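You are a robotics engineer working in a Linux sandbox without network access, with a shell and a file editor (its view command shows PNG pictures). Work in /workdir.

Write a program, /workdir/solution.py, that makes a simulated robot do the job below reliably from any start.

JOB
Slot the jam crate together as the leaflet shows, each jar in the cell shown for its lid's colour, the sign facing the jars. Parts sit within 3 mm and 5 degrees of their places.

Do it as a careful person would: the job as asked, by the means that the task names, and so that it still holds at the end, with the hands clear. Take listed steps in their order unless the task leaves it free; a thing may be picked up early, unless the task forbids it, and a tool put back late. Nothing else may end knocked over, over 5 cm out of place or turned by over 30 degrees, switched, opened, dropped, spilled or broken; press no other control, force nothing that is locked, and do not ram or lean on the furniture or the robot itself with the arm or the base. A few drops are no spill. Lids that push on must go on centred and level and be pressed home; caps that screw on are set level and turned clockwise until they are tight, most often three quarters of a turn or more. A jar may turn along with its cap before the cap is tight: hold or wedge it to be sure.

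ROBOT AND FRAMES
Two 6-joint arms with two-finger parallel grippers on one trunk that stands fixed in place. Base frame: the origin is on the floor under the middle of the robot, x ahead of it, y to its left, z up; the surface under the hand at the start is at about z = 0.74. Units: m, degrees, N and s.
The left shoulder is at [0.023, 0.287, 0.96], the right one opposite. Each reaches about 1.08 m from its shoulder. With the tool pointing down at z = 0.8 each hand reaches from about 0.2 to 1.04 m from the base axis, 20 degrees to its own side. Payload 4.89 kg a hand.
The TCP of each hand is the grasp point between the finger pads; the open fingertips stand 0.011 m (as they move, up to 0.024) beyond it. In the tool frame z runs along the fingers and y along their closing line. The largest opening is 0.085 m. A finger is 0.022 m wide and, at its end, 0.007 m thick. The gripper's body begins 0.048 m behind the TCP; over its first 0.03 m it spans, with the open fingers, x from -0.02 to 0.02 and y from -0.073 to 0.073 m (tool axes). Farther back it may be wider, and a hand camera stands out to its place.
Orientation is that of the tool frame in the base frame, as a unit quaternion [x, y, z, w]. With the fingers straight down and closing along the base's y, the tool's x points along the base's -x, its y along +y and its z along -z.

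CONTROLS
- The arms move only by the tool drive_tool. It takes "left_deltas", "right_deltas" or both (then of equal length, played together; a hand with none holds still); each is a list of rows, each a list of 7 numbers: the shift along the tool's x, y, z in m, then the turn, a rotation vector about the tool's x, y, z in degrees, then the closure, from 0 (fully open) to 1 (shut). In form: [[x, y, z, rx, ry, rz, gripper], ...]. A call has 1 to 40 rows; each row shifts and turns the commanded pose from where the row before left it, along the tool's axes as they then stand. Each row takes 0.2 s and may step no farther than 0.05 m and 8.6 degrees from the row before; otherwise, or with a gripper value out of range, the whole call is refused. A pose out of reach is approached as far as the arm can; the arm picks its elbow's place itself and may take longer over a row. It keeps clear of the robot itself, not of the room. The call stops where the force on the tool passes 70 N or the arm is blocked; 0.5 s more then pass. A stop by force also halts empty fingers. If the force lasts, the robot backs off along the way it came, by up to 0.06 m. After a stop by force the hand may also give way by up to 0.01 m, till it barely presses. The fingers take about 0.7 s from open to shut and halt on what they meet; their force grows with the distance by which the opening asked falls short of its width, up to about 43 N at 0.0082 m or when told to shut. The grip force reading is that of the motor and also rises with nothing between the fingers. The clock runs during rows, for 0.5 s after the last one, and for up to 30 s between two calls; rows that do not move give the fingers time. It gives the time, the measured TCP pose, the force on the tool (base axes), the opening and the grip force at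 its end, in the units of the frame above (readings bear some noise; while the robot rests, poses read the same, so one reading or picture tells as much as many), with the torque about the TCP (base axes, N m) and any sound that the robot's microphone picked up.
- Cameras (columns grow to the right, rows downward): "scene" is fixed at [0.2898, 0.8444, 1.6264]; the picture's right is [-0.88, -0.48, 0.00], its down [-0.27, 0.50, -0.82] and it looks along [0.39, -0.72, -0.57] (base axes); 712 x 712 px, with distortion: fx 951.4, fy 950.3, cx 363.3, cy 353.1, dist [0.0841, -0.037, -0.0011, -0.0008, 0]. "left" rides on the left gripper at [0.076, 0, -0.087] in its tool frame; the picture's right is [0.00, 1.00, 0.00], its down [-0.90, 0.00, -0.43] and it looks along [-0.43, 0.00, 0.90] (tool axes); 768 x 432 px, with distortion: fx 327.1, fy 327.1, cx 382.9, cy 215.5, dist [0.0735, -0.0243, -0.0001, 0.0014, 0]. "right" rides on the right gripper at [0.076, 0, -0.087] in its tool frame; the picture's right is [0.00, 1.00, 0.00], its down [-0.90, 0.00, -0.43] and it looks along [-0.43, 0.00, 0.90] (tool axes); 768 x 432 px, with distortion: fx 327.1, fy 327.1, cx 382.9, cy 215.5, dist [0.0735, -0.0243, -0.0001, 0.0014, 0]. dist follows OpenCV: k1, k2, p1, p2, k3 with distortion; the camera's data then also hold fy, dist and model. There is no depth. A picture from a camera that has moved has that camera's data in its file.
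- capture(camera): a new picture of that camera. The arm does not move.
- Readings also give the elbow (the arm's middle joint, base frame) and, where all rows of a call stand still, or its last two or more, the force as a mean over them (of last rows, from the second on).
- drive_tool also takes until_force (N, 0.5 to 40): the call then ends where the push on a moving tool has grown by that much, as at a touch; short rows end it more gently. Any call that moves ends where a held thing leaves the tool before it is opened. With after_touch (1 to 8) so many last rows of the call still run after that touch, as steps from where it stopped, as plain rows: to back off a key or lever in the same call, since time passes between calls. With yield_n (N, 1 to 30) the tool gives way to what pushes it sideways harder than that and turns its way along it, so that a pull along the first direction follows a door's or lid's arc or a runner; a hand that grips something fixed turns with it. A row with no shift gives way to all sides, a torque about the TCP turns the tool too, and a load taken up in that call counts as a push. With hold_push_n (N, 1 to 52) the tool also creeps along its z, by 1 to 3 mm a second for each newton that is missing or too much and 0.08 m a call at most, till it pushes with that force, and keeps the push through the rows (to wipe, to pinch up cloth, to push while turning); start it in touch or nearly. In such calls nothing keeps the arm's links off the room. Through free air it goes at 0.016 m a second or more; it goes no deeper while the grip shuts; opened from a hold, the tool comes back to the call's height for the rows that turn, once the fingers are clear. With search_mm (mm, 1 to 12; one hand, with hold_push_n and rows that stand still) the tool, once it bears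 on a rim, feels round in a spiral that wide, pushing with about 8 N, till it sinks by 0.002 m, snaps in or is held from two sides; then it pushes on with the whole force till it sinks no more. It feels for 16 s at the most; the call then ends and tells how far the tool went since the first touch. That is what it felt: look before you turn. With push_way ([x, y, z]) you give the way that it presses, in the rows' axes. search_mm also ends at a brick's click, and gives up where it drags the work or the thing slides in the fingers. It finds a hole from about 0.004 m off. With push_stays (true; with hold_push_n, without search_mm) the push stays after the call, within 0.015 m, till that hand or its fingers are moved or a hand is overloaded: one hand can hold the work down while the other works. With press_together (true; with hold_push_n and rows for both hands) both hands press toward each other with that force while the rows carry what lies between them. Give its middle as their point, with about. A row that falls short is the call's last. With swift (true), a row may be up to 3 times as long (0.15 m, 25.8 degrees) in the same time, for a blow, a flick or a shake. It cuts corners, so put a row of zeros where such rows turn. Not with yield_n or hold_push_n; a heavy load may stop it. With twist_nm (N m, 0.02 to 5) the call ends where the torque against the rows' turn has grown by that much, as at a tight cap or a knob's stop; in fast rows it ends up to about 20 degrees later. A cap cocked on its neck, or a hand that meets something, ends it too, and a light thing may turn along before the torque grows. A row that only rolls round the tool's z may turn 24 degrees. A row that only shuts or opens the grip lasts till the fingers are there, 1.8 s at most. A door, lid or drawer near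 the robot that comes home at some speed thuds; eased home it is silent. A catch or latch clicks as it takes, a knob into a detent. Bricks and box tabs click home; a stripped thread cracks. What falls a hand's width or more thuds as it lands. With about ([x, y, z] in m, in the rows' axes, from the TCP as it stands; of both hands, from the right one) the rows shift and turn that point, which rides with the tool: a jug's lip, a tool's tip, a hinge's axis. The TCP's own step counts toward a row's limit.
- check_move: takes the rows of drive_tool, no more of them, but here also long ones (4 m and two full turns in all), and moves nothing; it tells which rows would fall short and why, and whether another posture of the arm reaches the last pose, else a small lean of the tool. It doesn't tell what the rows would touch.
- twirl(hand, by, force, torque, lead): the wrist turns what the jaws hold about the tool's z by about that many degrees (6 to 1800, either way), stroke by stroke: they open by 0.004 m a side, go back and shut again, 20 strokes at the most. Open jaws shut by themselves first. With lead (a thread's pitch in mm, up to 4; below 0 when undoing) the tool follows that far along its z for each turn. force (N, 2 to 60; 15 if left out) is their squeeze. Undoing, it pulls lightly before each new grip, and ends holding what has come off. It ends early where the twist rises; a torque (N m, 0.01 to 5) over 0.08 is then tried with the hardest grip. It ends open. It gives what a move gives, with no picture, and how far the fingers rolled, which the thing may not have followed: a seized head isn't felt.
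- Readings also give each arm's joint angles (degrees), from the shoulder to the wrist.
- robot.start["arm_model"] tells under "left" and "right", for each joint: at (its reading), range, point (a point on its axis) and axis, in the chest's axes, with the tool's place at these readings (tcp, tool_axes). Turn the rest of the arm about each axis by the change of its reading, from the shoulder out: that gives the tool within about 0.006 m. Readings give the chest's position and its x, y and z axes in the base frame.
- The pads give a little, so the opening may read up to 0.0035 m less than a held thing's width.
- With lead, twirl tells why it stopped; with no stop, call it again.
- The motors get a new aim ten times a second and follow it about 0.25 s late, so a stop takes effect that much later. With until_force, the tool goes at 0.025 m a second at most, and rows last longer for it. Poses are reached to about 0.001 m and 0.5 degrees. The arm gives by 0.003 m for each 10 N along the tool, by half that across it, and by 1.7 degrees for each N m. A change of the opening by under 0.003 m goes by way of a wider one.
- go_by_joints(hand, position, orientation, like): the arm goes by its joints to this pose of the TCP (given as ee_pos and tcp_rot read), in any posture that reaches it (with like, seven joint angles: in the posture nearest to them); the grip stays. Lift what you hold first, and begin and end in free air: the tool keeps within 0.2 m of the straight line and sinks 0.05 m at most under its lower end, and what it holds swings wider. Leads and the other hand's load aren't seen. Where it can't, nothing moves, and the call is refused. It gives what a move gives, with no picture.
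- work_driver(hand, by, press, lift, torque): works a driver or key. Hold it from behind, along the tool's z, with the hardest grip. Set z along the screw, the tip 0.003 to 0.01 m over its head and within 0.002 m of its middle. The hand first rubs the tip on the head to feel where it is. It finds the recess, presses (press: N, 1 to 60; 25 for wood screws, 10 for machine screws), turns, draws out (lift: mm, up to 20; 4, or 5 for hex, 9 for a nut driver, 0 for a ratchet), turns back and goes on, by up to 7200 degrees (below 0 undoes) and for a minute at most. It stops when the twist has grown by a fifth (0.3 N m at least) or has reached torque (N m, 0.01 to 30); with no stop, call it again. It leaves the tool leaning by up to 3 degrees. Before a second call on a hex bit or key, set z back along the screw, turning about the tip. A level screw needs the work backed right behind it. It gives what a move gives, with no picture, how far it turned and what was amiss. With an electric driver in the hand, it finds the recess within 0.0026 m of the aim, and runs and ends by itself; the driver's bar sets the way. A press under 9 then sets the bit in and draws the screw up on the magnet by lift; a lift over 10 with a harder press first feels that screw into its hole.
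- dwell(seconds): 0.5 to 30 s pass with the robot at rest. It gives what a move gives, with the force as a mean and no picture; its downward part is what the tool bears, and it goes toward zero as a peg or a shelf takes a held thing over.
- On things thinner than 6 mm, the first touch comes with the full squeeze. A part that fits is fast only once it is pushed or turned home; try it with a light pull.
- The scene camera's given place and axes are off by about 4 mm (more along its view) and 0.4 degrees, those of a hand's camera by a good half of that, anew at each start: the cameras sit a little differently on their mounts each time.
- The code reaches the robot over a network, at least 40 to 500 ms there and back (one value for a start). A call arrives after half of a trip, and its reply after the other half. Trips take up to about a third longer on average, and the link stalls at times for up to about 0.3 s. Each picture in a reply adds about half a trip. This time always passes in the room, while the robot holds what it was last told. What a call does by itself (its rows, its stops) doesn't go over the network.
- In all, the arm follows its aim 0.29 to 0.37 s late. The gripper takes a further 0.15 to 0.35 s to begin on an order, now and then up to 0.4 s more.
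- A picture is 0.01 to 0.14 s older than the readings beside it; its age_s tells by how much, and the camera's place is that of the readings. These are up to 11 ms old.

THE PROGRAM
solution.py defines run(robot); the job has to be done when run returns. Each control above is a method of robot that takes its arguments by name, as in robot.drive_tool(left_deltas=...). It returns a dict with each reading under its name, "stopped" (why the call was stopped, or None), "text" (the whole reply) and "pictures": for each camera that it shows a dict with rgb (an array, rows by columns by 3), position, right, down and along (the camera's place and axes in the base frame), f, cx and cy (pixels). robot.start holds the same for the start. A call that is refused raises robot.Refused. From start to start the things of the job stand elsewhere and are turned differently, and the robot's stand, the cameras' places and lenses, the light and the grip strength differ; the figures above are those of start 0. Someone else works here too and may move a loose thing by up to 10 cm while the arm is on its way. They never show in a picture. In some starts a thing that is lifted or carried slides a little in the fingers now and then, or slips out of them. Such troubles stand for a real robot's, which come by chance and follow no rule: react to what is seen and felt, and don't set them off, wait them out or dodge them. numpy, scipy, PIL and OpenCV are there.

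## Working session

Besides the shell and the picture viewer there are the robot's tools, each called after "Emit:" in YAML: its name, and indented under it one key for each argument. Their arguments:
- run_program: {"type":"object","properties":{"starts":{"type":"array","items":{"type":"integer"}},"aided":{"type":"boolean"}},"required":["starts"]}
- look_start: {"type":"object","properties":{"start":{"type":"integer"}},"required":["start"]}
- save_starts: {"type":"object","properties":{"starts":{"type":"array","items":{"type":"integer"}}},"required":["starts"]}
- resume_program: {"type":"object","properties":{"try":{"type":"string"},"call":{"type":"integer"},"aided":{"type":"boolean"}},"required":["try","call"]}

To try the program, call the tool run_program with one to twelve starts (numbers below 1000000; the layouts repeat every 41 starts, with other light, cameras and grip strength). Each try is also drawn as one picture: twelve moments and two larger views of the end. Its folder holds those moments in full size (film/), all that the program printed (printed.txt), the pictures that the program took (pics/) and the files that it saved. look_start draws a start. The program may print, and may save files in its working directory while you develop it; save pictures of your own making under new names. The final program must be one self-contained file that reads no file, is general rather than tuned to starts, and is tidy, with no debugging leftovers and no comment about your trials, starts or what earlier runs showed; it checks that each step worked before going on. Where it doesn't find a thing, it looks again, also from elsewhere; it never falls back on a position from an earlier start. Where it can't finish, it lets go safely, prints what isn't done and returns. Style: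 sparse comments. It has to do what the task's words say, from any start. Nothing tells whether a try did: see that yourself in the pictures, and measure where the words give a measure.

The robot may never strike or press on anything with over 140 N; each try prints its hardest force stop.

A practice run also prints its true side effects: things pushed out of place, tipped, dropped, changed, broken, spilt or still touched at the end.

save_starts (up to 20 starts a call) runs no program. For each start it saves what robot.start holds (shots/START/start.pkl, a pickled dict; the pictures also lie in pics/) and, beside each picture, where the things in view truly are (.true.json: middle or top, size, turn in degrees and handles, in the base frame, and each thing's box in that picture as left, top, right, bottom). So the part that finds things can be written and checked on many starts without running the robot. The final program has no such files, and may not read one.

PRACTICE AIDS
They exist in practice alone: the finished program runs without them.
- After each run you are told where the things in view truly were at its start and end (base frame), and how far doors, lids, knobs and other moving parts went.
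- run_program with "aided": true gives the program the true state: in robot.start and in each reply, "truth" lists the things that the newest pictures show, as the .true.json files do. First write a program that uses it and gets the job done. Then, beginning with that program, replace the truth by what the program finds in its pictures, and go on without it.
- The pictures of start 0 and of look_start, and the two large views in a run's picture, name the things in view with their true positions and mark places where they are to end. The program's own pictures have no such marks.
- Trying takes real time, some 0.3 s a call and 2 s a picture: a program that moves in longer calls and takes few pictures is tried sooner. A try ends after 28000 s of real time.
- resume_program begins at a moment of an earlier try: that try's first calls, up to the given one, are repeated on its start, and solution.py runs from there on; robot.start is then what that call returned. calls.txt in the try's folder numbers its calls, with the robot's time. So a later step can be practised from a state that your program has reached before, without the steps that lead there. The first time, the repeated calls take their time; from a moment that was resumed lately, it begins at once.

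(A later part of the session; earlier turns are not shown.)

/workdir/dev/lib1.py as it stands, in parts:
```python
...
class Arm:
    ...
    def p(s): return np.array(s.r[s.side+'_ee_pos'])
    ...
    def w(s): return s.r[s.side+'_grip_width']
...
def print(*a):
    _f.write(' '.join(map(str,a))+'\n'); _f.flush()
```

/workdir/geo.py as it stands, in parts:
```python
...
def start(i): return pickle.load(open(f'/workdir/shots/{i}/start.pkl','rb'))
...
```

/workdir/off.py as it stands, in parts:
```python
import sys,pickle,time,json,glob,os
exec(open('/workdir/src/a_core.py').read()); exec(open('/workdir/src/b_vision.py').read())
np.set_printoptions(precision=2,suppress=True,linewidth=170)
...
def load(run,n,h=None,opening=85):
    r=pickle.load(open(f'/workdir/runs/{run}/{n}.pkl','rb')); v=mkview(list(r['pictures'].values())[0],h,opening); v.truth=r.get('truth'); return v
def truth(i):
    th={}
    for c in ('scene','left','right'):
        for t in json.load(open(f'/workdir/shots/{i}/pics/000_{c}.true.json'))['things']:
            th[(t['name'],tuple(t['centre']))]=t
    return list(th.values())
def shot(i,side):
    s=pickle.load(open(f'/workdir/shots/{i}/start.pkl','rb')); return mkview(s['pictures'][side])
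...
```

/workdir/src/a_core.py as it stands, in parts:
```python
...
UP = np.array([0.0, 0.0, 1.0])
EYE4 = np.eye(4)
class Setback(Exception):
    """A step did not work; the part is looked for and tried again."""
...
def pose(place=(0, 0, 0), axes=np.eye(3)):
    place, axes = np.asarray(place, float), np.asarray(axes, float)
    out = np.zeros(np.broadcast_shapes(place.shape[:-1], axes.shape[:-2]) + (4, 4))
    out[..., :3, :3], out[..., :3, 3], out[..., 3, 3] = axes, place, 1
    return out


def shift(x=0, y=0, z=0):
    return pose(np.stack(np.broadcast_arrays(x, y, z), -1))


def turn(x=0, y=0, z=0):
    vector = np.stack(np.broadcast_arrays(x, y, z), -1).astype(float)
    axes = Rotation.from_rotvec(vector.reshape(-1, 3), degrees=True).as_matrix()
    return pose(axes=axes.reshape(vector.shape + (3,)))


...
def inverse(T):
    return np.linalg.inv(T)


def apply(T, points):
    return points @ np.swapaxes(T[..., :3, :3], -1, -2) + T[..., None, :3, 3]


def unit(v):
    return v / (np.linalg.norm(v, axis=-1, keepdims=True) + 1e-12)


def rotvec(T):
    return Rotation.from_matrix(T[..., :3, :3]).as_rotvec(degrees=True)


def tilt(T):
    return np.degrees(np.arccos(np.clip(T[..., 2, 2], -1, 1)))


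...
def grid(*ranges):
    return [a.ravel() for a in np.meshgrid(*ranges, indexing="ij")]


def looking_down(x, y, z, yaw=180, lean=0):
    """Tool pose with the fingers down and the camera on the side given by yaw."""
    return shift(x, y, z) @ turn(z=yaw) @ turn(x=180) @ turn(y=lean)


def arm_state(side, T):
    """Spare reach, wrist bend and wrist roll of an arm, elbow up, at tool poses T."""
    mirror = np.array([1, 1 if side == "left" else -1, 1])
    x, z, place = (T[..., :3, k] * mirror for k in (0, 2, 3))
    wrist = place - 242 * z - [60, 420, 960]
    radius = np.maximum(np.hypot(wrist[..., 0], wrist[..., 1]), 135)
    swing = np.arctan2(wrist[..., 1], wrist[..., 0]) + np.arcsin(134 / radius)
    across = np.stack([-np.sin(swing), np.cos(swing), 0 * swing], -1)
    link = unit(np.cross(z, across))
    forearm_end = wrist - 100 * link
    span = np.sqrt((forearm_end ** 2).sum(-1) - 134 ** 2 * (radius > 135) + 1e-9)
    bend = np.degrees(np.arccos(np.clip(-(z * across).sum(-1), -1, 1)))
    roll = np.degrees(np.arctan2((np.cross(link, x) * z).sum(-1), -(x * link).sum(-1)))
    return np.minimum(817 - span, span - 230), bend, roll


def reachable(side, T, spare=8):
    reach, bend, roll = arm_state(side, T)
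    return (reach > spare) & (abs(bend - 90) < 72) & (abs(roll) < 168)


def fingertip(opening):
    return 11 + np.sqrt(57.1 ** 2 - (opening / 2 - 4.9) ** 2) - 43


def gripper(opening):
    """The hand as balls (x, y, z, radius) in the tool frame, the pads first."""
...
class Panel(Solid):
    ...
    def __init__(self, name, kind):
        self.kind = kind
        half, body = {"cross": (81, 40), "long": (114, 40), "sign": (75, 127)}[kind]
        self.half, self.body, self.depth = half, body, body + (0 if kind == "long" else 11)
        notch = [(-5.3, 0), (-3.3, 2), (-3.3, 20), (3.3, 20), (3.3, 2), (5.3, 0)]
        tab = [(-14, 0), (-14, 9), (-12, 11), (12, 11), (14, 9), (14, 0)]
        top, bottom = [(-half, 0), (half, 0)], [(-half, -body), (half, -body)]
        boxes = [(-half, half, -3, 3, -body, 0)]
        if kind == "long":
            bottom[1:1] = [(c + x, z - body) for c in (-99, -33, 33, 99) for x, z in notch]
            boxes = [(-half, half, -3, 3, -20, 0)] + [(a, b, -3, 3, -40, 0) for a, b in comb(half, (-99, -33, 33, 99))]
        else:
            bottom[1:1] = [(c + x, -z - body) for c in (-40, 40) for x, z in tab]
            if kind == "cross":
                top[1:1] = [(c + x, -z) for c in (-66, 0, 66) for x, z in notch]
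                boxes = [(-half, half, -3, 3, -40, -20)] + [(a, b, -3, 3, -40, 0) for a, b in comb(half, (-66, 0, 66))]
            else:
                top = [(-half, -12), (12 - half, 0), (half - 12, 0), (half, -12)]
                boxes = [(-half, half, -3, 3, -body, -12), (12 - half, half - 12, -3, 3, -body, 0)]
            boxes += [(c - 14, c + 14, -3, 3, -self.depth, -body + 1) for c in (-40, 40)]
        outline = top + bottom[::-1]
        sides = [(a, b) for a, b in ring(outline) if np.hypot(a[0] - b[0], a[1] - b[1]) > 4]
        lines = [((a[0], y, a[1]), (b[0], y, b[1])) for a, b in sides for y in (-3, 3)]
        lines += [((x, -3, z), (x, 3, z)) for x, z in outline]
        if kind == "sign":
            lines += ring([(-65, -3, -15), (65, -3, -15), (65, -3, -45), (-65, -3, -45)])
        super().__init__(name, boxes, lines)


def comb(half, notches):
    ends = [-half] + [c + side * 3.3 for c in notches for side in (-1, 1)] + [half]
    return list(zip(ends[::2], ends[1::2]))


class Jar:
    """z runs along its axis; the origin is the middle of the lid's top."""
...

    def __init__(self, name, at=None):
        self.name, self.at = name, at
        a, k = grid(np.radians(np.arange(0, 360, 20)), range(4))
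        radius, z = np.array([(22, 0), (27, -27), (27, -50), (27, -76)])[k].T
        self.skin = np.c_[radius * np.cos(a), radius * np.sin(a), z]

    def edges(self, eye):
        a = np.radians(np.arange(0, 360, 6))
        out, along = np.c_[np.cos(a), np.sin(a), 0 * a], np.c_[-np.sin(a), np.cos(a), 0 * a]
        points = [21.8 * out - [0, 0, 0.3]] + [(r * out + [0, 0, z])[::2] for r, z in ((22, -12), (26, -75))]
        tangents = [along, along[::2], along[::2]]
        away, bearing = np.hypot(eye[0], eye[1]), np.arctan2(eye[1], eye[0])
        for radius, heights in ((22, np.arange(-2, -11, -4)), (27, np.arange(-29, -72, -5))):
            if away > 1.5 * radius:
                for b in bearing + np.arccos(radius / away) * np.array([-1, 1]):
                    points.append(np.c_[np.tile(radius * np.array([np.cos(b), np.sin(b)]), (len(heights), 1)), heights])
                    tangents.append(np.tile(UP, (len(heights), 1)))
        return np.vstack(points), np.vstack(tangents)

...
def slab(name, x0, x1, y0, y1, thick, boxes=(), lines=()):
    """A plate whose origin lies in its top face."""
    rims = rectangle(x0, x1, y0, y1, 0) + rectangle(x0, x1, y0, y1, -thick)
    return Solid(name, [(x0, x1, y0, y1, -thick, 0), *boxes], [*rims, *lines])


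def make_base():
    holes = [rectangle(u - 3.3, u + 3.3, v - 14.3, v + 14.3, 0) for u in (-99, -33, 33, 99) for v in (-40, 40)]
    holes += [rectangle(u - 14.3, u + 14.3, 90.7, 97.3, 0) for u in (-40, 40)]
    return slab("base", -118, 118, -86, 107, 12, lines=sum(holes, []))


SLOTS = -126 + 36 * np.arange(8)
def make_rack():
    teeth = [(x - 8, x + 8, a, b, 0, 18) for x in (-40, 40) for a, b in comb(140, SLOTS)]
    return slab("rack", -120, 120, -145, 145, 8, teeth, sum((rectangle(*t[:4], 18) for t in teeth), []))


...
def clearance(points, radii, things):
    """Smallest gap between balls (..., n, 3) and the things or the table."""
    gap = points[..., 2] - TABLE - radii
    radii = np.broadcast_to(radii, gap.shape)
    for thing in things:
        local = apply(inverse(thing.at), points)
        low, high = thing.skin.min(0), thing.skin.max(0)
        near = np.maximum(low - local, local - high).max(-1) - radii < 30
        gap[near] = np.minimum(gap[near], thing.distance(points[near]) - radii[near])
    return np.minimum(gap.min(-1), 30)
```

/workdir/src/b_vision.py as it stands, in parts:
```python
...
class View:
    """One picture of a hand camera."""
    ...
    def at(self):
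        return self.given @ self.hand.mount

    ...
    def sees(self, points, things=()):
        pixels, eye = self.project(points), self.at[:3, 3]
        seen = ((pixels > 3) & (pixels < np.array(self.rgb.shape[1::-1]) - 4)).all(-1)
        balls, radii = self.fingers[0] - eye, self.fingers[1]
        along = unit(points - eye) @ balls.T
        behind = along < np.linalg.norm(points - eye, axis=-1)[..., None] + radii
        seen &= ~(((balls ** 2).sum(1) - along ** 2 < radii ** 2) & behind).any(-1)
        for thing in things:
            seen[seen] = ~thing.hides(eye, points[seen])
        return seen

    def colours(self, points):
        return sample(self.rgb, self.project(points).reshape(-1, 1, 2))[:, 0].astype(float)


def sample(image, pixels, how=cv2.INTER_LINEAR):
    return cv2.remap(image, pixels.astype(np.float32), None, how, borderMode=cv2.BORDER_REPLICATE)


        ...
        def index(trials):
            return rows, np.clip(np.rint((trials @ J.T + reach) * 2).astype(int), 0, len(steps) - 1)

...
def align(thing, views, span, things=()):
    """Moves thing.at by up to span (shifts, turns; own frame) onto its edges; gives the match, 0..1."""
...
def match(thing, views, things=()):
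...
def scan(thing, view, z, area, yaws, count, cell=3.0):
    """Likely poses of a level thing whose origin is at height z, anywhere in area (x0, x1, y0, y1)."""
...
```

View /workdir/view/a.png

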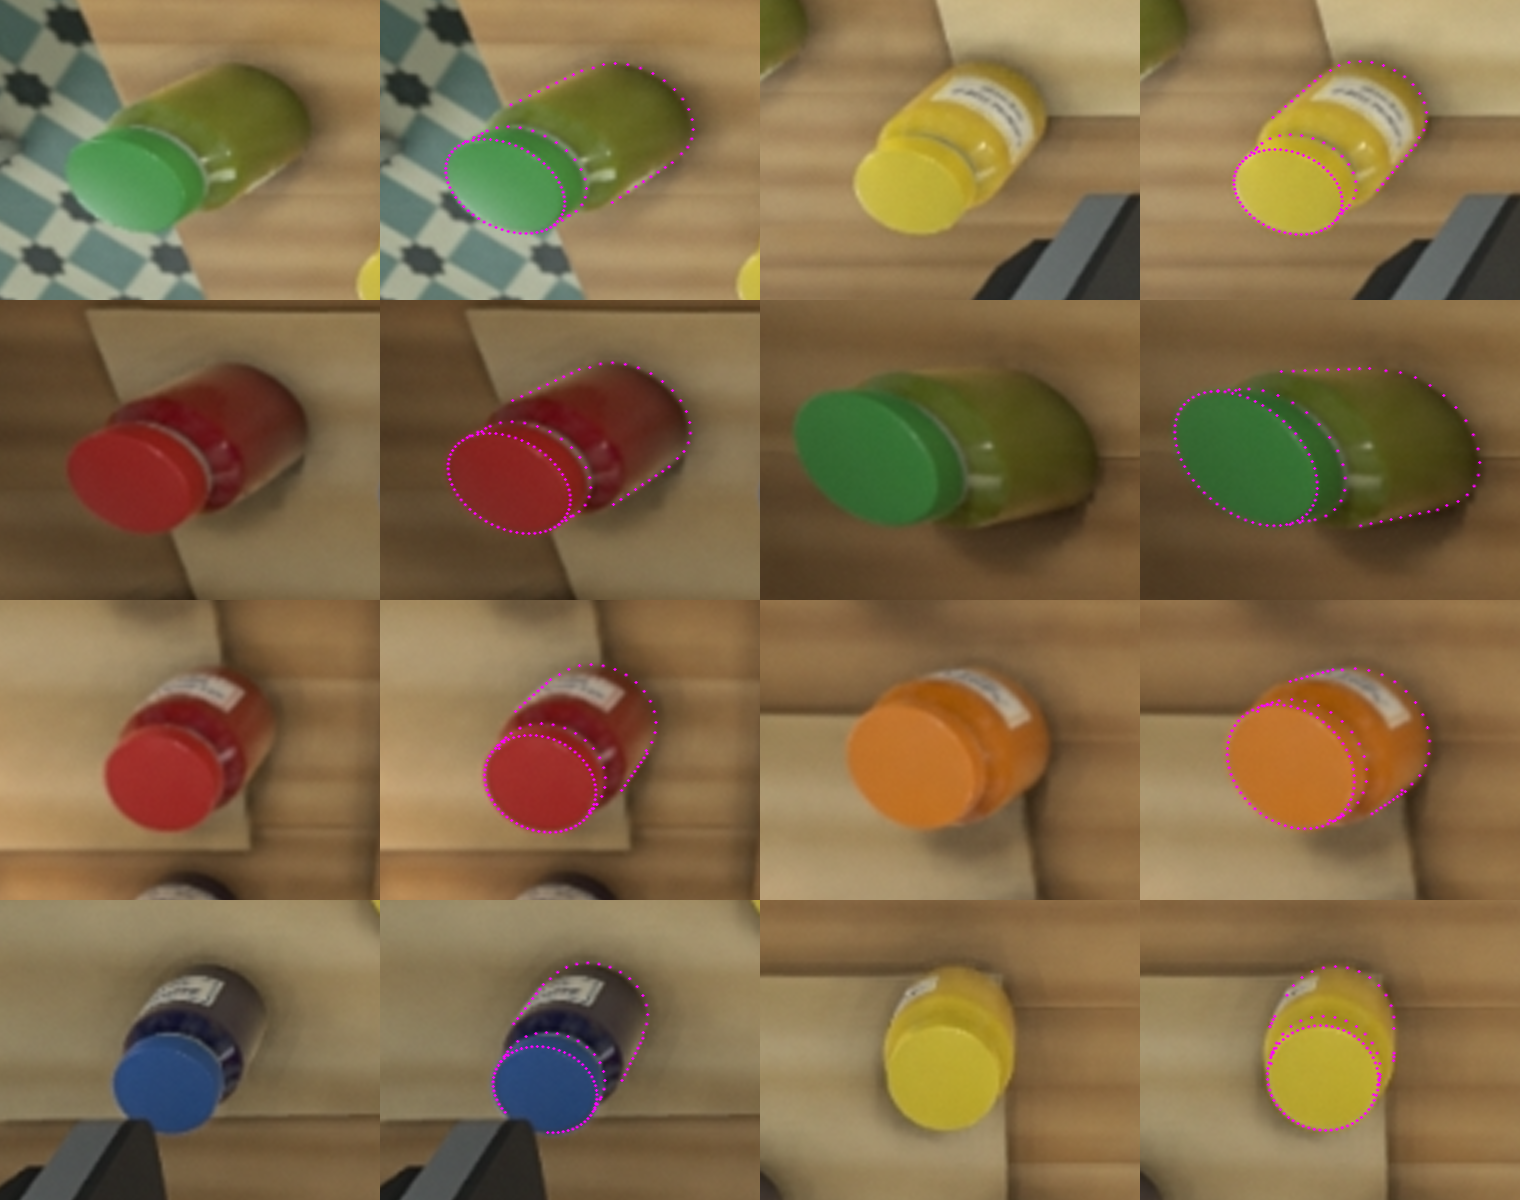

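```bash
cd /workdir; python - <<'E'
s=open('src/a_core.py').read()
s=s.replace('slab("base", -118, 118, -86, 107, 12','slab("base", -118, 118, -85, 108, 12')
s=s.replace("(x - 8, x + 8, a, b, 0, 18) for x in (-40, 40) for a, b in comb(140, SLOTS)","(x - 7, x + 7, a, b, 0, 18) for x in (-47, 47) for a, b in comb(142, SLOTS)")
s=s.replace("[(-65, -3, -15), (65, -3, -15), (65, -3, -45), (-65, -3, -45)]","[(-66, -3, -13), (66, -3, -13), (66, -3, -49), (-66, -3, -49)]")
s=s.replace("top = [(-half, -12), (12 - half, 0), (half - 12, 0), (half, -12)]","top = [(-75, -15), (-60, 0), (60, 0), (75, -15)]")
s=s.replace("[(-half, half, -3, 3, -body, -12), (12 - half, half - 12, -3, 3, -body, 0)]","[(-75, 75, -3, 3, -body, -15), (-60, 60, -3, 3, -body, 0)]")
open('src/a_core.py','w').write(s)
E
cat > t3.py <<'E'
from off import *
D=[]
for i in (2,3,6,7,8,9,11,14):
  for n in ('R2','J1a','J2a','J3a'):
    try: v=load(f'008_start{i}',n,None,72 if n[0]=='J' else 85)
    except FileNotFoundError: continue
    for t in v.truth:
        if t['name'].endswith('jar') and t['tilt']==0:
            j=Jar(t['name'],shift(*np.array(t['centre'])*1000+[0,0,38]))
            if v.sees(j.at[None,:3,3]).all() and align(j,[v],(4,4,0,0,0,0))>.5: D.append((v,j))
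print(len(D))
a=np.radians(np.arange(0,360,8)); out=np.c_[np.cos(a),np.sin(a),0*a]; al=np.c_[-np.sin(a),np.cos(a),0*a]
class C(Jar):
    def edges(s,eye):
        f=out@unit(eye*[1,1,0]); k=(f>=s.sel[0])&(f<=s.sel[1])
        return (s.r*out+[0,0,s.z])[k],al[k]
    def hides(s,eye,p):
        e=apply(inverse(s.at),eye[None])[0]; l=apply(inverse(s.at),p); r=l-e; q=e+r*((0-e[2])/r[:,2])[:,None]
        return (np.hypot(q[:,0],q[:,1])<23)&(s.z<-3)
def table(rs,zs,sel):
    print('   ',rs)
    for z in zs:
        row=[]
        for r in rs:
            sc=[]
            for v,j in D[::2]:
                c=C('c',j.at); c.r,c.z,c.sel=r,z,sel; sc.append(match(c,[v]))
            row.append(np.mean(sc))
        print(z,np.array(row))
table([21,21.5,22,22.5],[0,-.5,-1],(-1,1))
table([20,21,22],[-9,-10,-11,-12,-13,-14,-16],(.3,1))
table([25,26,26.5,27,27.5],[-20,-22,-24,-26,-28,-30],(-1,0.1))
table([24,25,26,27],[-72,-74,-75,-76],(.3,1))
E
python t3.py
cat > t4.py <<'E'
from off import *
R=[]
vs=[(shot(i,s),truth(i)) for i in range(41) for s in('left','right')]
for i in (2,3,6,7,8,9,11,14):
  for n in ('R0','R1','R2','J1a'):
    v=load(f'008_start{i}',n); vs.append((v,v.truth))
for v,T in vs:
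    x,y=grid(np.arange(600,950,20),np.arange(-500,100,20)); P=np.c_[x,y,0*x+740]; P=P[v.sees(P)]
    if len(P)<50: continue
    wood=np.median(v.colours(P),0)
    for t in T:
        if t['name'].endswith('jar') and t['tilt']==0:
            x,y=grid([-10,0,10],[-10,0,10]); P=np.array(t['centre'])*1000+np.c_[x,y,0*x+38]
            if v.sees(P).all(): R.append((t['name'][:3],np.median(v.colours(P),0),wood))
pickle.dump(R,open('/tmp/col.pkl','wb'))
W=np.array([r[2] for r in R]); 
def hs(c): h=cv2.cvtColor(np.float32(c/255).reshape(-1,1,3),cv2.COLOR_RGB2HSV)[:,0]; return h*[1,100,100]
def pr(n,h): print(n,len(h),*[np.percentile(h[:,k],[0,3,50,97,100]).round() for k in range(3)])
pr('wood',hs(W))
for n in ('str','apr','lem','goo','bil','dam'):
    c=np.array([r[1] for r in R if r[0]==n]); w=np.array([r[2] for r in R if r[0]==n])
    h=hs(c); h[:,0]=(h[:,0]+30)%360-30; pr(n,h)
    g=np.median(W/W.mean(1,keepdims=True),0)/(w/w.mean(1,keepdims=True)); h=hs(c*g); h[:,0]=(h[:,0]+30)%360-30; pr('  wb',h)
print(np.median(W/W.mean(1,keepdims=True),0))
E
python t4.py
```

```text
104
    [21, 21.5, 22, 22.5]
0 [0.45 0.59 0.6  0.47]
-0.5 [0.42 0.58 0.62 0.51]
-1 [0.4  0.54 0.61 0.52]
    [20, 21, 22]
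-9 [0.04 0.1  0.32]
-10 [0.06 0.16 0.4 ]
-11 [0.1  0.24 0.45]
-12 [0.16 0.32 0.44]
-13 [0.23 0.35 0.42]
-14 [0.25 0.38 0.39]
-16 [0.31 0.4  0.25]
    [25, 26, 26.5, 27, 27.5]
-20 [0.2  0.21 0.16 0.1  0.06]
-22 [0.19 0.27 0.23 0.15 0.09]
-24 [0.16 0.3  0.29 0.23 0.15]
-26 [0.13 0.28 0.32 0.3  0.22]
-28 [0.1  0.25 0.3  0.32 0.28]
-30 [0.08 0.2  0.27 0.3  0.29]
    [24, 25, 26, 27]
-72 [0.15 0.2  0.33 0.38]
-74 [0.16 0.29 0.42 0.36]
-75 [0.2  0.35 0.43 0.31]
-76 [0.26 0.39 0.4  0.25]
wood 289 [30. 32. 36. 44. 45.] [34. 37. 46. 51. 53.] [47. 49. 60. 73. 76.]
str 45 [0. 0. 2. 4. 4.] [61. 62. 70. 76. 77.] [52. 55. 68. 78. 91.]
  wb 45 [1. 1. 2. 3. 4.] [64. 64. 71. 75. 78.] [51. 53. 68. 82. 85.]
apr 57 [27. 28. 30. 34. 34.] [47. 64. 73. 79. 80.] [ 53.  62.  84. 100. 100.]
  wb 57 [28. 28. 30. 32. 33.] [48. 62. 73. 78. 79.] [ 52.  62.  84.  99. 100.]
lem 38 [48. 51. 53. 60. 61.] [64. 66. 72. 78. 78.] [ 51.  53.  77.  94. 100.]
  wb 38 [50. 50. 53. 54. 56.] [66. 67. 72. 76. 77.] [ 51.  53.  78.  95. 104.]
goo 41 [110. 112. 121. 129. 133.] [43. 46. 50. 54. 55.] [40. 42. 55. 77. 79.]
  wb 41 [111. 112. 120. 124. 125.] [42. 44. 50. 53. 53.] [39. 42. 55. 76. 77.]
bil 63 [199. 214. 216. 217. 218.] [14. 53. 65. 71. 71.] [44. 45. 63. 80. 84.]
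  wb 63 [211. 214. 216. 217. 218.] [16. 54. 64. 69. 69.] [43. 46. 61. 80. 86.]
dam 45 [267. 268. 280. 296. 301.] [40. 43. 49. 53. 53.] [38. 39. 54. 67. 74.]
  wb 45 [272. 274. 279. 287. 288.] [39. 44. 49. 52. 52.] [40. 40. 53. 67. 71.]
[1.27 1.04 0.69]
```

```bash
cd /workdir/src; python - <<'E'
s=open('a_core.py').read()
s=s.replace("""        points = [21.8 * out - [0, 0, 0.3]] + [(r * out + [0, 0, z])[::2] for r, z in ((22, -12), (26, -75))]
        tangents = [along, along[::2], along[::2]]
        away, bearing = np.hypot(eye[0], eye[1]), np.arctan2(eye[1], eye[0])
""","""        away, bearing = np.hypot(eye[0], eye[1]), np.arctan2(eye[1], eye[0])
        far = out @ eye < 40
        points = [21.8 * out - [0, 0, 0.4], (26.6 * out - [0, 0, 26.5])[far]]
        points += [(r * out + [0, 0, z])[::2] for r, z in ((22, -11), (26, -74.7))]
        tangents = [along, along[far], along[::2], along[::2]]
""")
old=s[s.index("def arm_state"):s.index("def fingertip")]
new='''def arm_state(side, T):
    """Spare reach, wrist bend, wrist roll and forearm end of an arm, elbow up, at tool poses T."""
    mirror, shoulder = np.array([1, 1 if side == "left" else -1, 1]), np.array([60, 420, 960])
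    x, z, place = (T[..., :3, k] * mirror for k in (0, 2, 3))
    wrist = place - 242 * z - shoulder
    radius = np.maximum(np.hypot(wrist[..., 0], wrist[..., 1]), 135)
    swing = np.arctan2(wrist[..., 1], wrist[..., 0]) + np.arcsin(134 / radius)
    across = np.stack([-np.sin(swing), np.cos(swing), 0 * swing], -1)
    link = unit(np.cross(z, across))
    forearm = wrist - 100 * link
    span = np.sqrt(abs((forearm ** 2).sum(-1) - 134 ** 2))
    bend = np.degrees(np.arccos(np.clip(-(z * across).sum(-1), -1, 1)))
    roll = np.degrees(np.arctan2((np.cross(link, x) * z).sum(-1), -(x * link).sum(-1)))
    return np.minimum(817 - span, span - 250), bend, roll, (forearm + shoulder) * mirror


def reachable(side, T, spare=8):
    reach, bend, roll, _ = arm_state(side, T)
    return (reach > spare) & (abs(bend - 90) < 70) & (abs(roll) < 168)


'''
s=s.replace(old,new)
open('a_core.py','w').write(s)
E
cat > c_hand.py <<'E'


# ---------------------------------------------------------------- moving a hand

CAMERA = np.array([76.0, 0.0, -87.0])
GAZE = np.array([-0.29, 0.0, 0.957])


def between(start, goal, shares, axis=-UP, extra_turns=0):
    """Poses on the way; the tool axis given swings the short way while the tool twists about it."""
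    a, b = start[:3, :3] @ axis, goal[:3, :3] @ axis
    normal = np.cross(a, b)
    swing = unit(normal) * np.degrees(np.arctan2(np.linalg.norm(normal), a @ b))
    twist = rotvec(inverse(turn(*swing) @ start) @ goal) @ axis + 360 * extra_turns
    path = turn(*np.outer(swing, shares)) @ start @ turn(*np.outer(axis * twist, shares))
    path[:, :3, 3] = start[:3, 3] + np.outer(shares, goal[:3, 3] - start[:3, 3])
    return path


def paces(start, goal, step, angle=8):
    return max(np.linalg.norm(goal[:3, 3] - start[:3, 3]) / step, np.linalg.norm(rotvec(inverse(start) @ goal)) / angle)


def line(start, goal, step):
    count = max(1, int(np.ceil(paces(start, goal, step) - 1e-6)))
    return list(between(start, goal, np.arange(1, count + 1) / count))


class Hand:
    """An arm with its gripper and camera. aim is the commanded tool pose, at the measured one."""

    def __init__(self, robot, side):
        self.robot, self.side, self.name = robot, side, side + " hand"
        self.mount, self.closure, self.load, self.hold = EYE4, 0.0, None, None
        self.read(robot.start)
        self.aim = self.at
        self.home = looking_down(450, 480 if side == "left" else -480, 1060)

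    def read(self, reply):
        axes = Rotation.from_quat(reply[self.side + "_tcp_rot"]).as_matrix()
        self.at = pose(1000 * np.array(reply[self.side + "_ee_pos"]), axes)
        self.opening = float(np.clip(1000 * reply[self.side + "_grip_width"], 0, 85))
        self.force = np.array(reply[self.side + "_contact_force"])
        self.joints = list(reply[self.side + "_joint angles"])
        self.balls = gripper(self.opening)
        self.skin = np.vstack([self.balls[:, :3] + side * self.balls[:, 3:] for side in (-1, 1)])
        if self.load:
            self.load.at = self.at @ self.hold

    def distance(self, points):
        gaps = np.linalg.norm(points[..., None, :] - apply(self.at, self.balls[:, :3]), axis=-1) - self.balls[:, 3]
        return gaps.min(-1)

    def hides(self, eye, points):
        return shadowed(eye, points, apply(self.at, self.balls[:, :3]), self.balls[:, 3] + 1.5)

    def look(self):
        return View(self.robot.capture(camera=self.side)["pictures"][self.side], self)

    def gap(self, T, things, opening=None, skip=0):
        """Clearance of the hand at tool poses T, leaving out its first balls."""
        balls = (self.balls if opening is None else gripper(opening))[skip:]
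        points = np.concatenate([apply(T, balls[:, :3]), arm_state(self.side, T)[3][..., None, :]], -2)
        return clearance(points, np.r_[balls[:, 3], 62], things)

    def check_load(self):
        if self.load and self.opening < self.width - (2.5 if self.width < 10 else 6):
            part, self.load = self.load, None
            part.lost = True
            raise Setback(f"the {part.name} slipped out")

    def drive(self, poses, **options):
        """Runs one row for each pose; tells whether the run was stopped."""
        for first in range(0, len(poses), 40):
            chunk = [self.aim, *poses[first:first + 40]]
            steps = [inverse(a) @ b for a, b in zip(chunk, chunk[1:])]
            rows = [[*map(float, s[:3, 3] / 1000), *map(float, rotvec(s)), self.closure] for s in steps]
            reply = self.robot.drive_tool(**{self.side + "_deltas": rows}, **options)
            self.read(reply)
            self.aim = chunk[-1]
            stopped = bool(reply["stopped"])
            if stopped or "hold_push_n" in options or paces(self.at, self.aim, 4, 2) > 1:
                self.aim = self.at
            self.check_load()
            if stopped:
                return True
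        return False

    def move(self, goal, step=25, **options):
        return self.drive(line(self.aim, goal, step), **options)

    def settle(self, goal):
        """Goes the last bit to goal by the joints, which is more exact than rows."""
        if paces(self.at, goal, 15, 6) > 1:
            self.move(goal, 10)
        try:
            self.read(self.robot.go_by_joints(
                hand=self.side, position=(goal[:3, 3] / 1000).tolist(),
                orientation=Rotation.from_matrix(goal[:3, :3]).as_quat().tolist(), like=self.joints))
            self.aim = goal
        except self.robot.Refused:
            self.move(goal @ inverse(self.at) @ self.aim)
        self.check_load()

    def wait(self, seconds):
        self.read(self.robot.dwell(seconds=seconds))
        self.check_load()

    def open(self, opening):
        self.load, self.closure = None, float(np.clip(1 - opening / 85.3, 0, 1))
        if abs(self.opening - opening) > 1:
            self.drive([self.aim])

    def shut(self):
        self.closure = 1.0
        self.drive([self.aim])

    def room(self, T, things):
        """How much more clearance there is at tool poses T than a passage needs."""
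        spare = self.gap(T, things) - 10
        if self.load:
            sag = 7 if self.load.kind == "jar" else 24
            points = apply(T @ self.hold, self.load.skin)
            points = np.concatenate([points, points - sag * UP], -2)
            spare = np.minimum(spare, clearance(points, 0, things) - 7)
        return spare

    def route(self, goal, things, extra_turns, detour):
        """A path to goal, raised where things are in the way; None if the arm cannot follow it."""
        axis = self.hold[:3, 2] if self.load and tilt(self.load.at) < 30 else -UP
        probe = between(self.aim, goal, np.linspace(0, 1, 25), axis, extra_turns)
        count = int(sum(paces(a, b, 10, 3) for a, b in zip(probe, probe[1:])) + abs(detour) / 8) + 3
        shares = np.linspace(0, 1, count)
        path = between(self.aim, goal, shares, axis, extra_turns)
        roll = arm_state(self.side, path)[2]
        if abs(np.diff(roll)).max() > 90 or abs(roll[1:]).max() > max(171, abs(roll[0]) + 1):
            return None
        sideways = unit(np.cross(goal[:3, 3] - self.aim[:3, 3], UP))
        path[:, :3, 3] += np.outer(np.sin(np.pi * shares) * detour, sideways)
        inward = unit(([60, self.home[1, 3], 0] - path[:, :3, 3]) * [1, 1, 0])
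        apart = abs(np.arange(count)[:, None] - np.arange(count))
        todo = np.arange(count)
        for _ in range(70):
            lack = np.zeros((2, count))
            lack[:, todo] = -self.room(path[todo], things), 3 - arm_state(self.side, path[todo])[0]
            lack = np.where(lack > 0, lack + 2, 0)
            todo = np.nonzero(lack.any(0))[0]
            if not len(todo):
                break
            path[:, :3, 3] += lack[0, :, None] * UP + lack[1, :, None] * inward
        else:
            return None
        path[:, 2, 3] = (path[:, 2, 3] - 14 * np.maximum(apart - 2, 0)).max(1)
        path[:, :3, 3] += np.maximum(3 - arm_state(self.side, path)[0], 0)[:, None] * inward
        return path

    def travel(self, goal, things):
        """Goes to goal through free air; a jar is carried by the lowest way."""
        things = [t for t in things if t is not self and t is not self.load]
        carrying = self.load and self.load.kind == "jar"
        for turns in (0, -1, 1):
            paths = [self.route(goal, things, turns, d) for d in ((0, -45, 45, -100, 100) if carrying else (0,))]
            paths = [p for p in paths if p is not None]
            if paths:
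                break
        else:
            raise Setback(f"no way for the {self.name}")
        path = min(paths, key=lambda p: ((p[:, 2, 3] - p[:, 2, 3].min() + 20) ** 2).sum())
        poses = line(self.aim, path[0], 15) + [path[0]] if paces(self.aim, path[0], 3) > 1 else []
        for T in [*path[2:-1:2], path[-1]] if self.load else [*path[3:-1:3], path[-1]]:
            poses += line(poses[-1] if poses else self.aim, T, 45)
        if paces(path[-1], goal, 3) > 1:
            poses += [path[-1]] + line(path[-1], goal, 12)
        if self.drive(poses + line(poses[-1], goal, 12)) or paces(self.at, goal, 12, 6) > 1:
            raise Setback(f"the {self.name} was held up")

    def viewpoint(self, target, distance, things, way=-UP, yaw=None, room=15):
        """A tool pose from which the camera sees target, looking about along way."""
        things = [t for t in things if t is not self]
        yaws, leans, sides = grid(np.arange(0, 360, 12), np.arange(-32, 65, 8), np.arange(-48, 49, 12))
        T = looking_down(0, 0, 0, yaws, leans) @ turn(x=sides)
        gaze = T[:, :3, :3] @ GAZE
        T[:, :3, 3] = target - distance * gaze - T[:, :3, :3] @ CAMERA
        reach, _, roll, _ = arm_state(self.side, T)
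        cost = np.degrees(np.arccos(np.clip(gaze @ unit(way), -1, 1))) + 0.2 * tilt(T @ turn(x=180))
        cost += 0.3 * np.maximum(40 - reach, 0)
        if yaw is None:
            cost += 0.06 * abs(roll - arm_state(self.side, self.at)[2]) + 0.04 * abs(roll)
        else:
            cost += 0.5 * abs((yaws - yaw + 180) % 360 - 180)
        order = [k for k in np.argsort(cost) if reach[k] > 10]
        T = T[order][reachable(self.side, T[order])]
        for first in range(0, len(T), 100):
            clear = np.nonzero(self.gap(T[first:first + 100], things) > room)[0]
            if len(clear):
                return T[first + clear[0]]
        return None
E
python - <<'E'
s=open('/workdir/src/b_vision.py').read()
old=s[s.index("        balls, radii = self.fingers[0] - eye"):s.index("        for thing in things:\n            seen[seen]")]
s=s.replace(old,"        seen[seen] = ~shadowed(eye, points[seen], *self.fingers)\n")
s=s.replace("""        for thing in things:
            seen[seen] = ~thing.hides(eye, points[seen])
""","""        for thing in things:
            if thing is not self.hand:
                seen[seen] = ~thing.hides(eye, points[seen])
""")
s=s.replace("def sample(image","""def shadowed(eye, points, centres, radii):
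    along = unit(points - eye) @ (centres - eye).T
    before = (along > 0) & (along < np.linalg.norm(points - eye, axis=-1)[:, None] + radii / 2)
    return ((((centres - eye) ** 2).sum(1) - along ** 2 < radii ** 2) & before).any(-1)


def sample(image""")
s+='''

HUES = {"red": 2, "orange": 30, "yellow": 54, "green": 120, "blue": 216, "purple": 280}


def hsv(colours):
    return cv2.cvtColor(np.float32(colours).reshape(-1, 1, 3) / 255, cv2.COLOR_RGB2HSV).reshape(np.shape(colours))


def tinted(colours, name):
    """How well colours fit a lid colour, 0..1."""
    hue, saturation, value = np.moveaxis(hsv(colours), -1, 0)
    width, least = {"red": (12, 0.4), "orange": (9, 0.55), "yellow": (11, 0.5)}.get(name, (24, 0.25))
    off = abs((hue - HUES[name] + 180) % 360 - 180) / width
    return np.clip(2.5 - 2 * off, 0, 1) * np.clip((saturation - least) / 0.1 + 0.5, 0, 1) * (value > 0.15)


def lid_tint(jar, views, things=()):
    """How well the lid of a jar at jar.at shows the jar's colour."""
    a, k = grid(np.radians(np.arange(0, 360, 30)), range(3))
    radius, z = np.array([(8, 0), (17, 0), (22, -5)])[k].T
    points = apply(jar.at, np.c_[radius * np.cos(a), radius * np.sin(a), z])
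    fits = [tinted(v.colours(points), jar.colour)[v.sees(points, [jar, *things])] for v in views]
    return np.concatenate(fits).sum() / (sum(map(len, fits)) + 1)
'''
open('/workdir/src/b_vision.py','w').write(s)
s=open('/workdir/src/a_core.py').read()
s=s.replace("""    def __init__(self, name, at=None):
        self.name, self.at = name, at
        a, k""","""    def __init__(self, colour, at=None):
        self.colour, self.name, self.at, self.lost = colour, colour + " jar", at, at is None
        a, k""")
s=s.replace("""        self.kind = kind
        half""","""        self.kind, self.lost = kind, False
        half""")
open('/workdir/src/a_core.py','w').write(s)
E
cd /workdir; cat > t5.py <<'E'
from off import *
COL=dict(str='red',apr='orange',lem='yellow',goo='green',bil='blue',dam='purple')
AREA=(520,1200,-720,300)
def find(views,things=()):
    cands=[(T,v) for v in views for T in scan(Jar('red'),v,820,AREA,[0],120,2.5)]
    out={}
    for c in HUES:
        j=Jar(c); ps=[]
        for j.at,v in cands:
            if lid_tint(j,[v])>.6: ps.append((lid_tint(j,views),j.at))
        ps.sort(key=lambda p:-p[0]); keep=[]
        for _,T in ps:
            if all(np.linalg.norm(T[:3,3]-K[:3,3])>8 for K in keep): keep.append(T)
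        res=[]
        for j.at in keep[:6]:
            q=align(j,views,(8,8,8,18,18,0)); res.append((q*lid_tint(j,views),q,j.at))
        res.sort(key=lambda r:-r[0]); out[c]=res
    return out
for i in (2,3,6,7,8,9,11,14):
    vs=[load(f'008_start{i}',n) for n in('R0','R1','R2')]; t=time.time(); o=find(vs); T={COL[t['name'][:3]]:t for v in vs for t in v.truth if t['name'].endswith('jar')}
    print(i,round(time.time()-t,1))
    for c,res in o.items():
        tr=np.array(T[c]['centre'])*1000
        e=[np.linalg.norm(apply(r[2],np.array([[0,0,-38.]]))[0]-tr) for r in res]
        print('  ',c,T[c]['tilt'],'tilt %.1f'%tilt(res[0][2]) if res else None,'q %.2f %.2f e %.1f'%(res[0][0],res[0][1],e[0]) if res else '', 'next wrong',[round(r[0],2) for r,x in zip(res,e) if x>10][:1])
E
python t5.py
```

```text
2 1.7
   red 0 tilt 0.5 q 0.54 0.60 e 1.5 next wrong []
   orange 0 tilt 0.4 q 0.67 0.68 e 1.8 next wrong []
   yellow 0 tilt 0.3 q 0.63 0.63 e 1.4 next wrong []
   green 0 tilt 0.8 q 0.57 0.62 e 1.2 next wrong []
   blue 0 tilt 0.6 q 0.63 0.66 e 1.7 next wrong []
   purple 0 tilt 0.5 q 0.73 0.79 e 2.5 next wrong []
3 1.8
   red 11 tilt 11.8 q 0.47 0.65 e 5.4 next wrong []
   orange 0 tilt 0.2 q 0.65 0.69 e 4.1 next wrong []
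   yellow 0 tilt 0.5 q 0.74 0.75 e 4.9 next wrong [np.float64(0.04)]
   green 0 tilt 0.1 q 0.64 0.70 e 4.4 next wrong []
   blue 0 tilt 0.6 q 0.67 0.69 e 4.9 next wrong []
   purple 0 tilt 1.3 q 0.63 0.70 e 3.6 next wrong []
6 1.9
   red 0 tilt 0.1 q 0.68 0.70 e 2.6 next wrong []
   orange 0 tilt 0.4 q 0.65 0.67 e 2.4 next wrong [np.float64(0.07)]
   yellow 0 tilt 0.4 q 0.66 0.67 e 2.8 next wrong [np.float64(0.05)]
   green 13 tilt 13.5 q 0.52 0.63 e 1.8 next wrong []
   blue 0 tilt 0.2 q 0.70 0.72 e 2.5 next wrong []
   purple 0 tilt 1.5 q 0.66 0.71 e 4.5 next wrong []
7 1.9
   red 0 tilt 0.9 q 0.57 0.60 e 5.6 next wrong [np.float64(0.13)]
   orange 0 tilt 0.4 q 0.59 0.61 e 4.0 next wrong []
   yellow 0 tilt 2.5 q 0.53 0.55 e 5.1 next wrong [np.float64(0.03)]
   green 0 tilt 1.7 q 0.53 0.58 e 4.8 next wrong []
   blue 0 tilt 0.4 q 0.58 0.61 e 5.0 next wrong []
   purple 0 tilt 2.3 q 0.56 0.60 e 5.7 next wrong []
8 1.9
   red 0 tilt 0.6 q 0.70 0.72 e 3.8 next wrong []
   orange 0 tilt 0.8 q 0.68 0.69 e 4.0 next wrong []
   yellow 13 tilt 13.2 q 0.71 0.72 e 5.8 next wrong [np.float64(0.05)]
   green 0 tilt 0.5 q 0.56 0.61 e 5.7 next wrong []
   blue 0 tilt 1.2 q 0.73 0.75 e 5.1 next wrong []
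   purple 0 tilt 1.0 q 0.65 0.71 e 4.2 next wrong []
9 1.9
   red 0 tilt 0.8 q 0.66 0.68 e 2.2 next wrong []
   orange 0 tilt 0.4 q 0.65 0.67 e 2.6 next wrong []
   yellow 13 tilt 13.1 q 0.53 0.69 e 2.8 next wrong [np.float64(0.04)]
   green 0 tilt 0.9 q 0.56 0.69 e 3.2 next wrong []
   blue 0 tilt 0.5 q 0.67 0.71 e 1.8 next wrong []
   purple 0 tilt 1.3 q 0.60 0.69 e 5.7 next wrong []
11 1.9
   red 0 tilt 0.3 q 0.66 0.68 e 4.1 next wrong []
   orange 0 tilt 0.4 q 0.66 0.68 e 4.3 next wrong [np.float64(0.13)]
   yellow 12 tilt 12.4 q 0.55 0.64 e 5.1 next wrong []
   green 0 tilt 0.5 q 0.44 0.60 e 4.6 next wrong []
   blue 0 tilt 0.8 q 0.50 0.60 e 4.1 next wrong []
   purple 0 tilt 0.7 q 0.57 0.67 e 4.3 next wrong []
14 1.7
   red 18 tilt 18.5 q 0.62 0.67 e 3.6 next wrong []
   orange 0 tilt 0.8 q 0.68 0.69 e 2.9 next wrong []
   yellow 0 tilt 0.5 q 0.69 0.70 e 2.9 next wrong []
   green 11 tilt 10.3 q 0.59 0.66 e 5.1 next wrong []
   blue 0 tilt 0.4 q 0.65 0.69 e 3.7 next wrong []
   purple 0 tilt 1.8 q 0.60 0.70 e 5.8 next wrong []
```

```bash
cd /workdir; wc -l src/*; python - <<'E'
import pickle
s=pickle.load(open('shots/3/start.pkl','rb')); print([k for k in s]); print(s['left_joint angles'], [ (j['range']) for j in s['arm_model']['left']['joints']] if 'joints' in s['arm_model']['left'] else s['arm_model']['left'])
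E
```

```text
  286 src/a_core.py
  249 src/b_vision.py
  197 src/c_hand.py
  732 total
['stopped', 'text', 't', 'left_ee_pos', 'left_tcp_rot', 'left_contact_force', 'left_moment', 'left_grip_width', 'left_grip_force', 'left_joint angles', 'left_elbow', 'right_ee_pos', 'right_tcp_rot', 'right_contact_force', 'right_moment', 'right_grip_width', 'right_grip_force', 'right_joint angles', 'right_elbow', 'chest position', 'chest axes', 'pictures', 'arm_model']
[-52.8, -16.5, 0.0, 121.5, 105.0, 90.0, -52.8] {'at': [-52.77, -16.48, 0.0, 121.5, 105.02, 90.0, -52.77], 'range': [[-170.0, 170.0], [-95.0, 112.0], [0.0, 0.0], [2.0, 164.0], [-66.0, 273.0], [-170.0, 170.0], [-175.0, 175.0]], 'point': [[0.06, 0.42, 0.0], [0.1699, 0.3365, 0.0], [0.1699, 0.3365, 0.0], [-0.0074, 0.3198, 0.4075], [0.2217, 0.6212, 0.3059], [0.3228, 0.5444, 0.3059], [0.3833, 0.624, 0.2059]], 'axis': [[0.0, 0.0, -1.0], [-0.7962, 0.605, 0.0], [0.0, 0.0, 0.0], [-0.7962, 0.605, 0.0], [0.7962, -0.605, 0.0], [0.605, 0.7962, 0.0], [0.0, 0.0, 1.0]], 'slides': [False, False, False, False, False, False, False], 'tcp': [0.3833, 0.624, 0.0639], 'tool_axes': [[-1.0, 0.0, 0.0], [0.0, 1.0, 0.0], [0.0, 0.0, -1.0]]}
```

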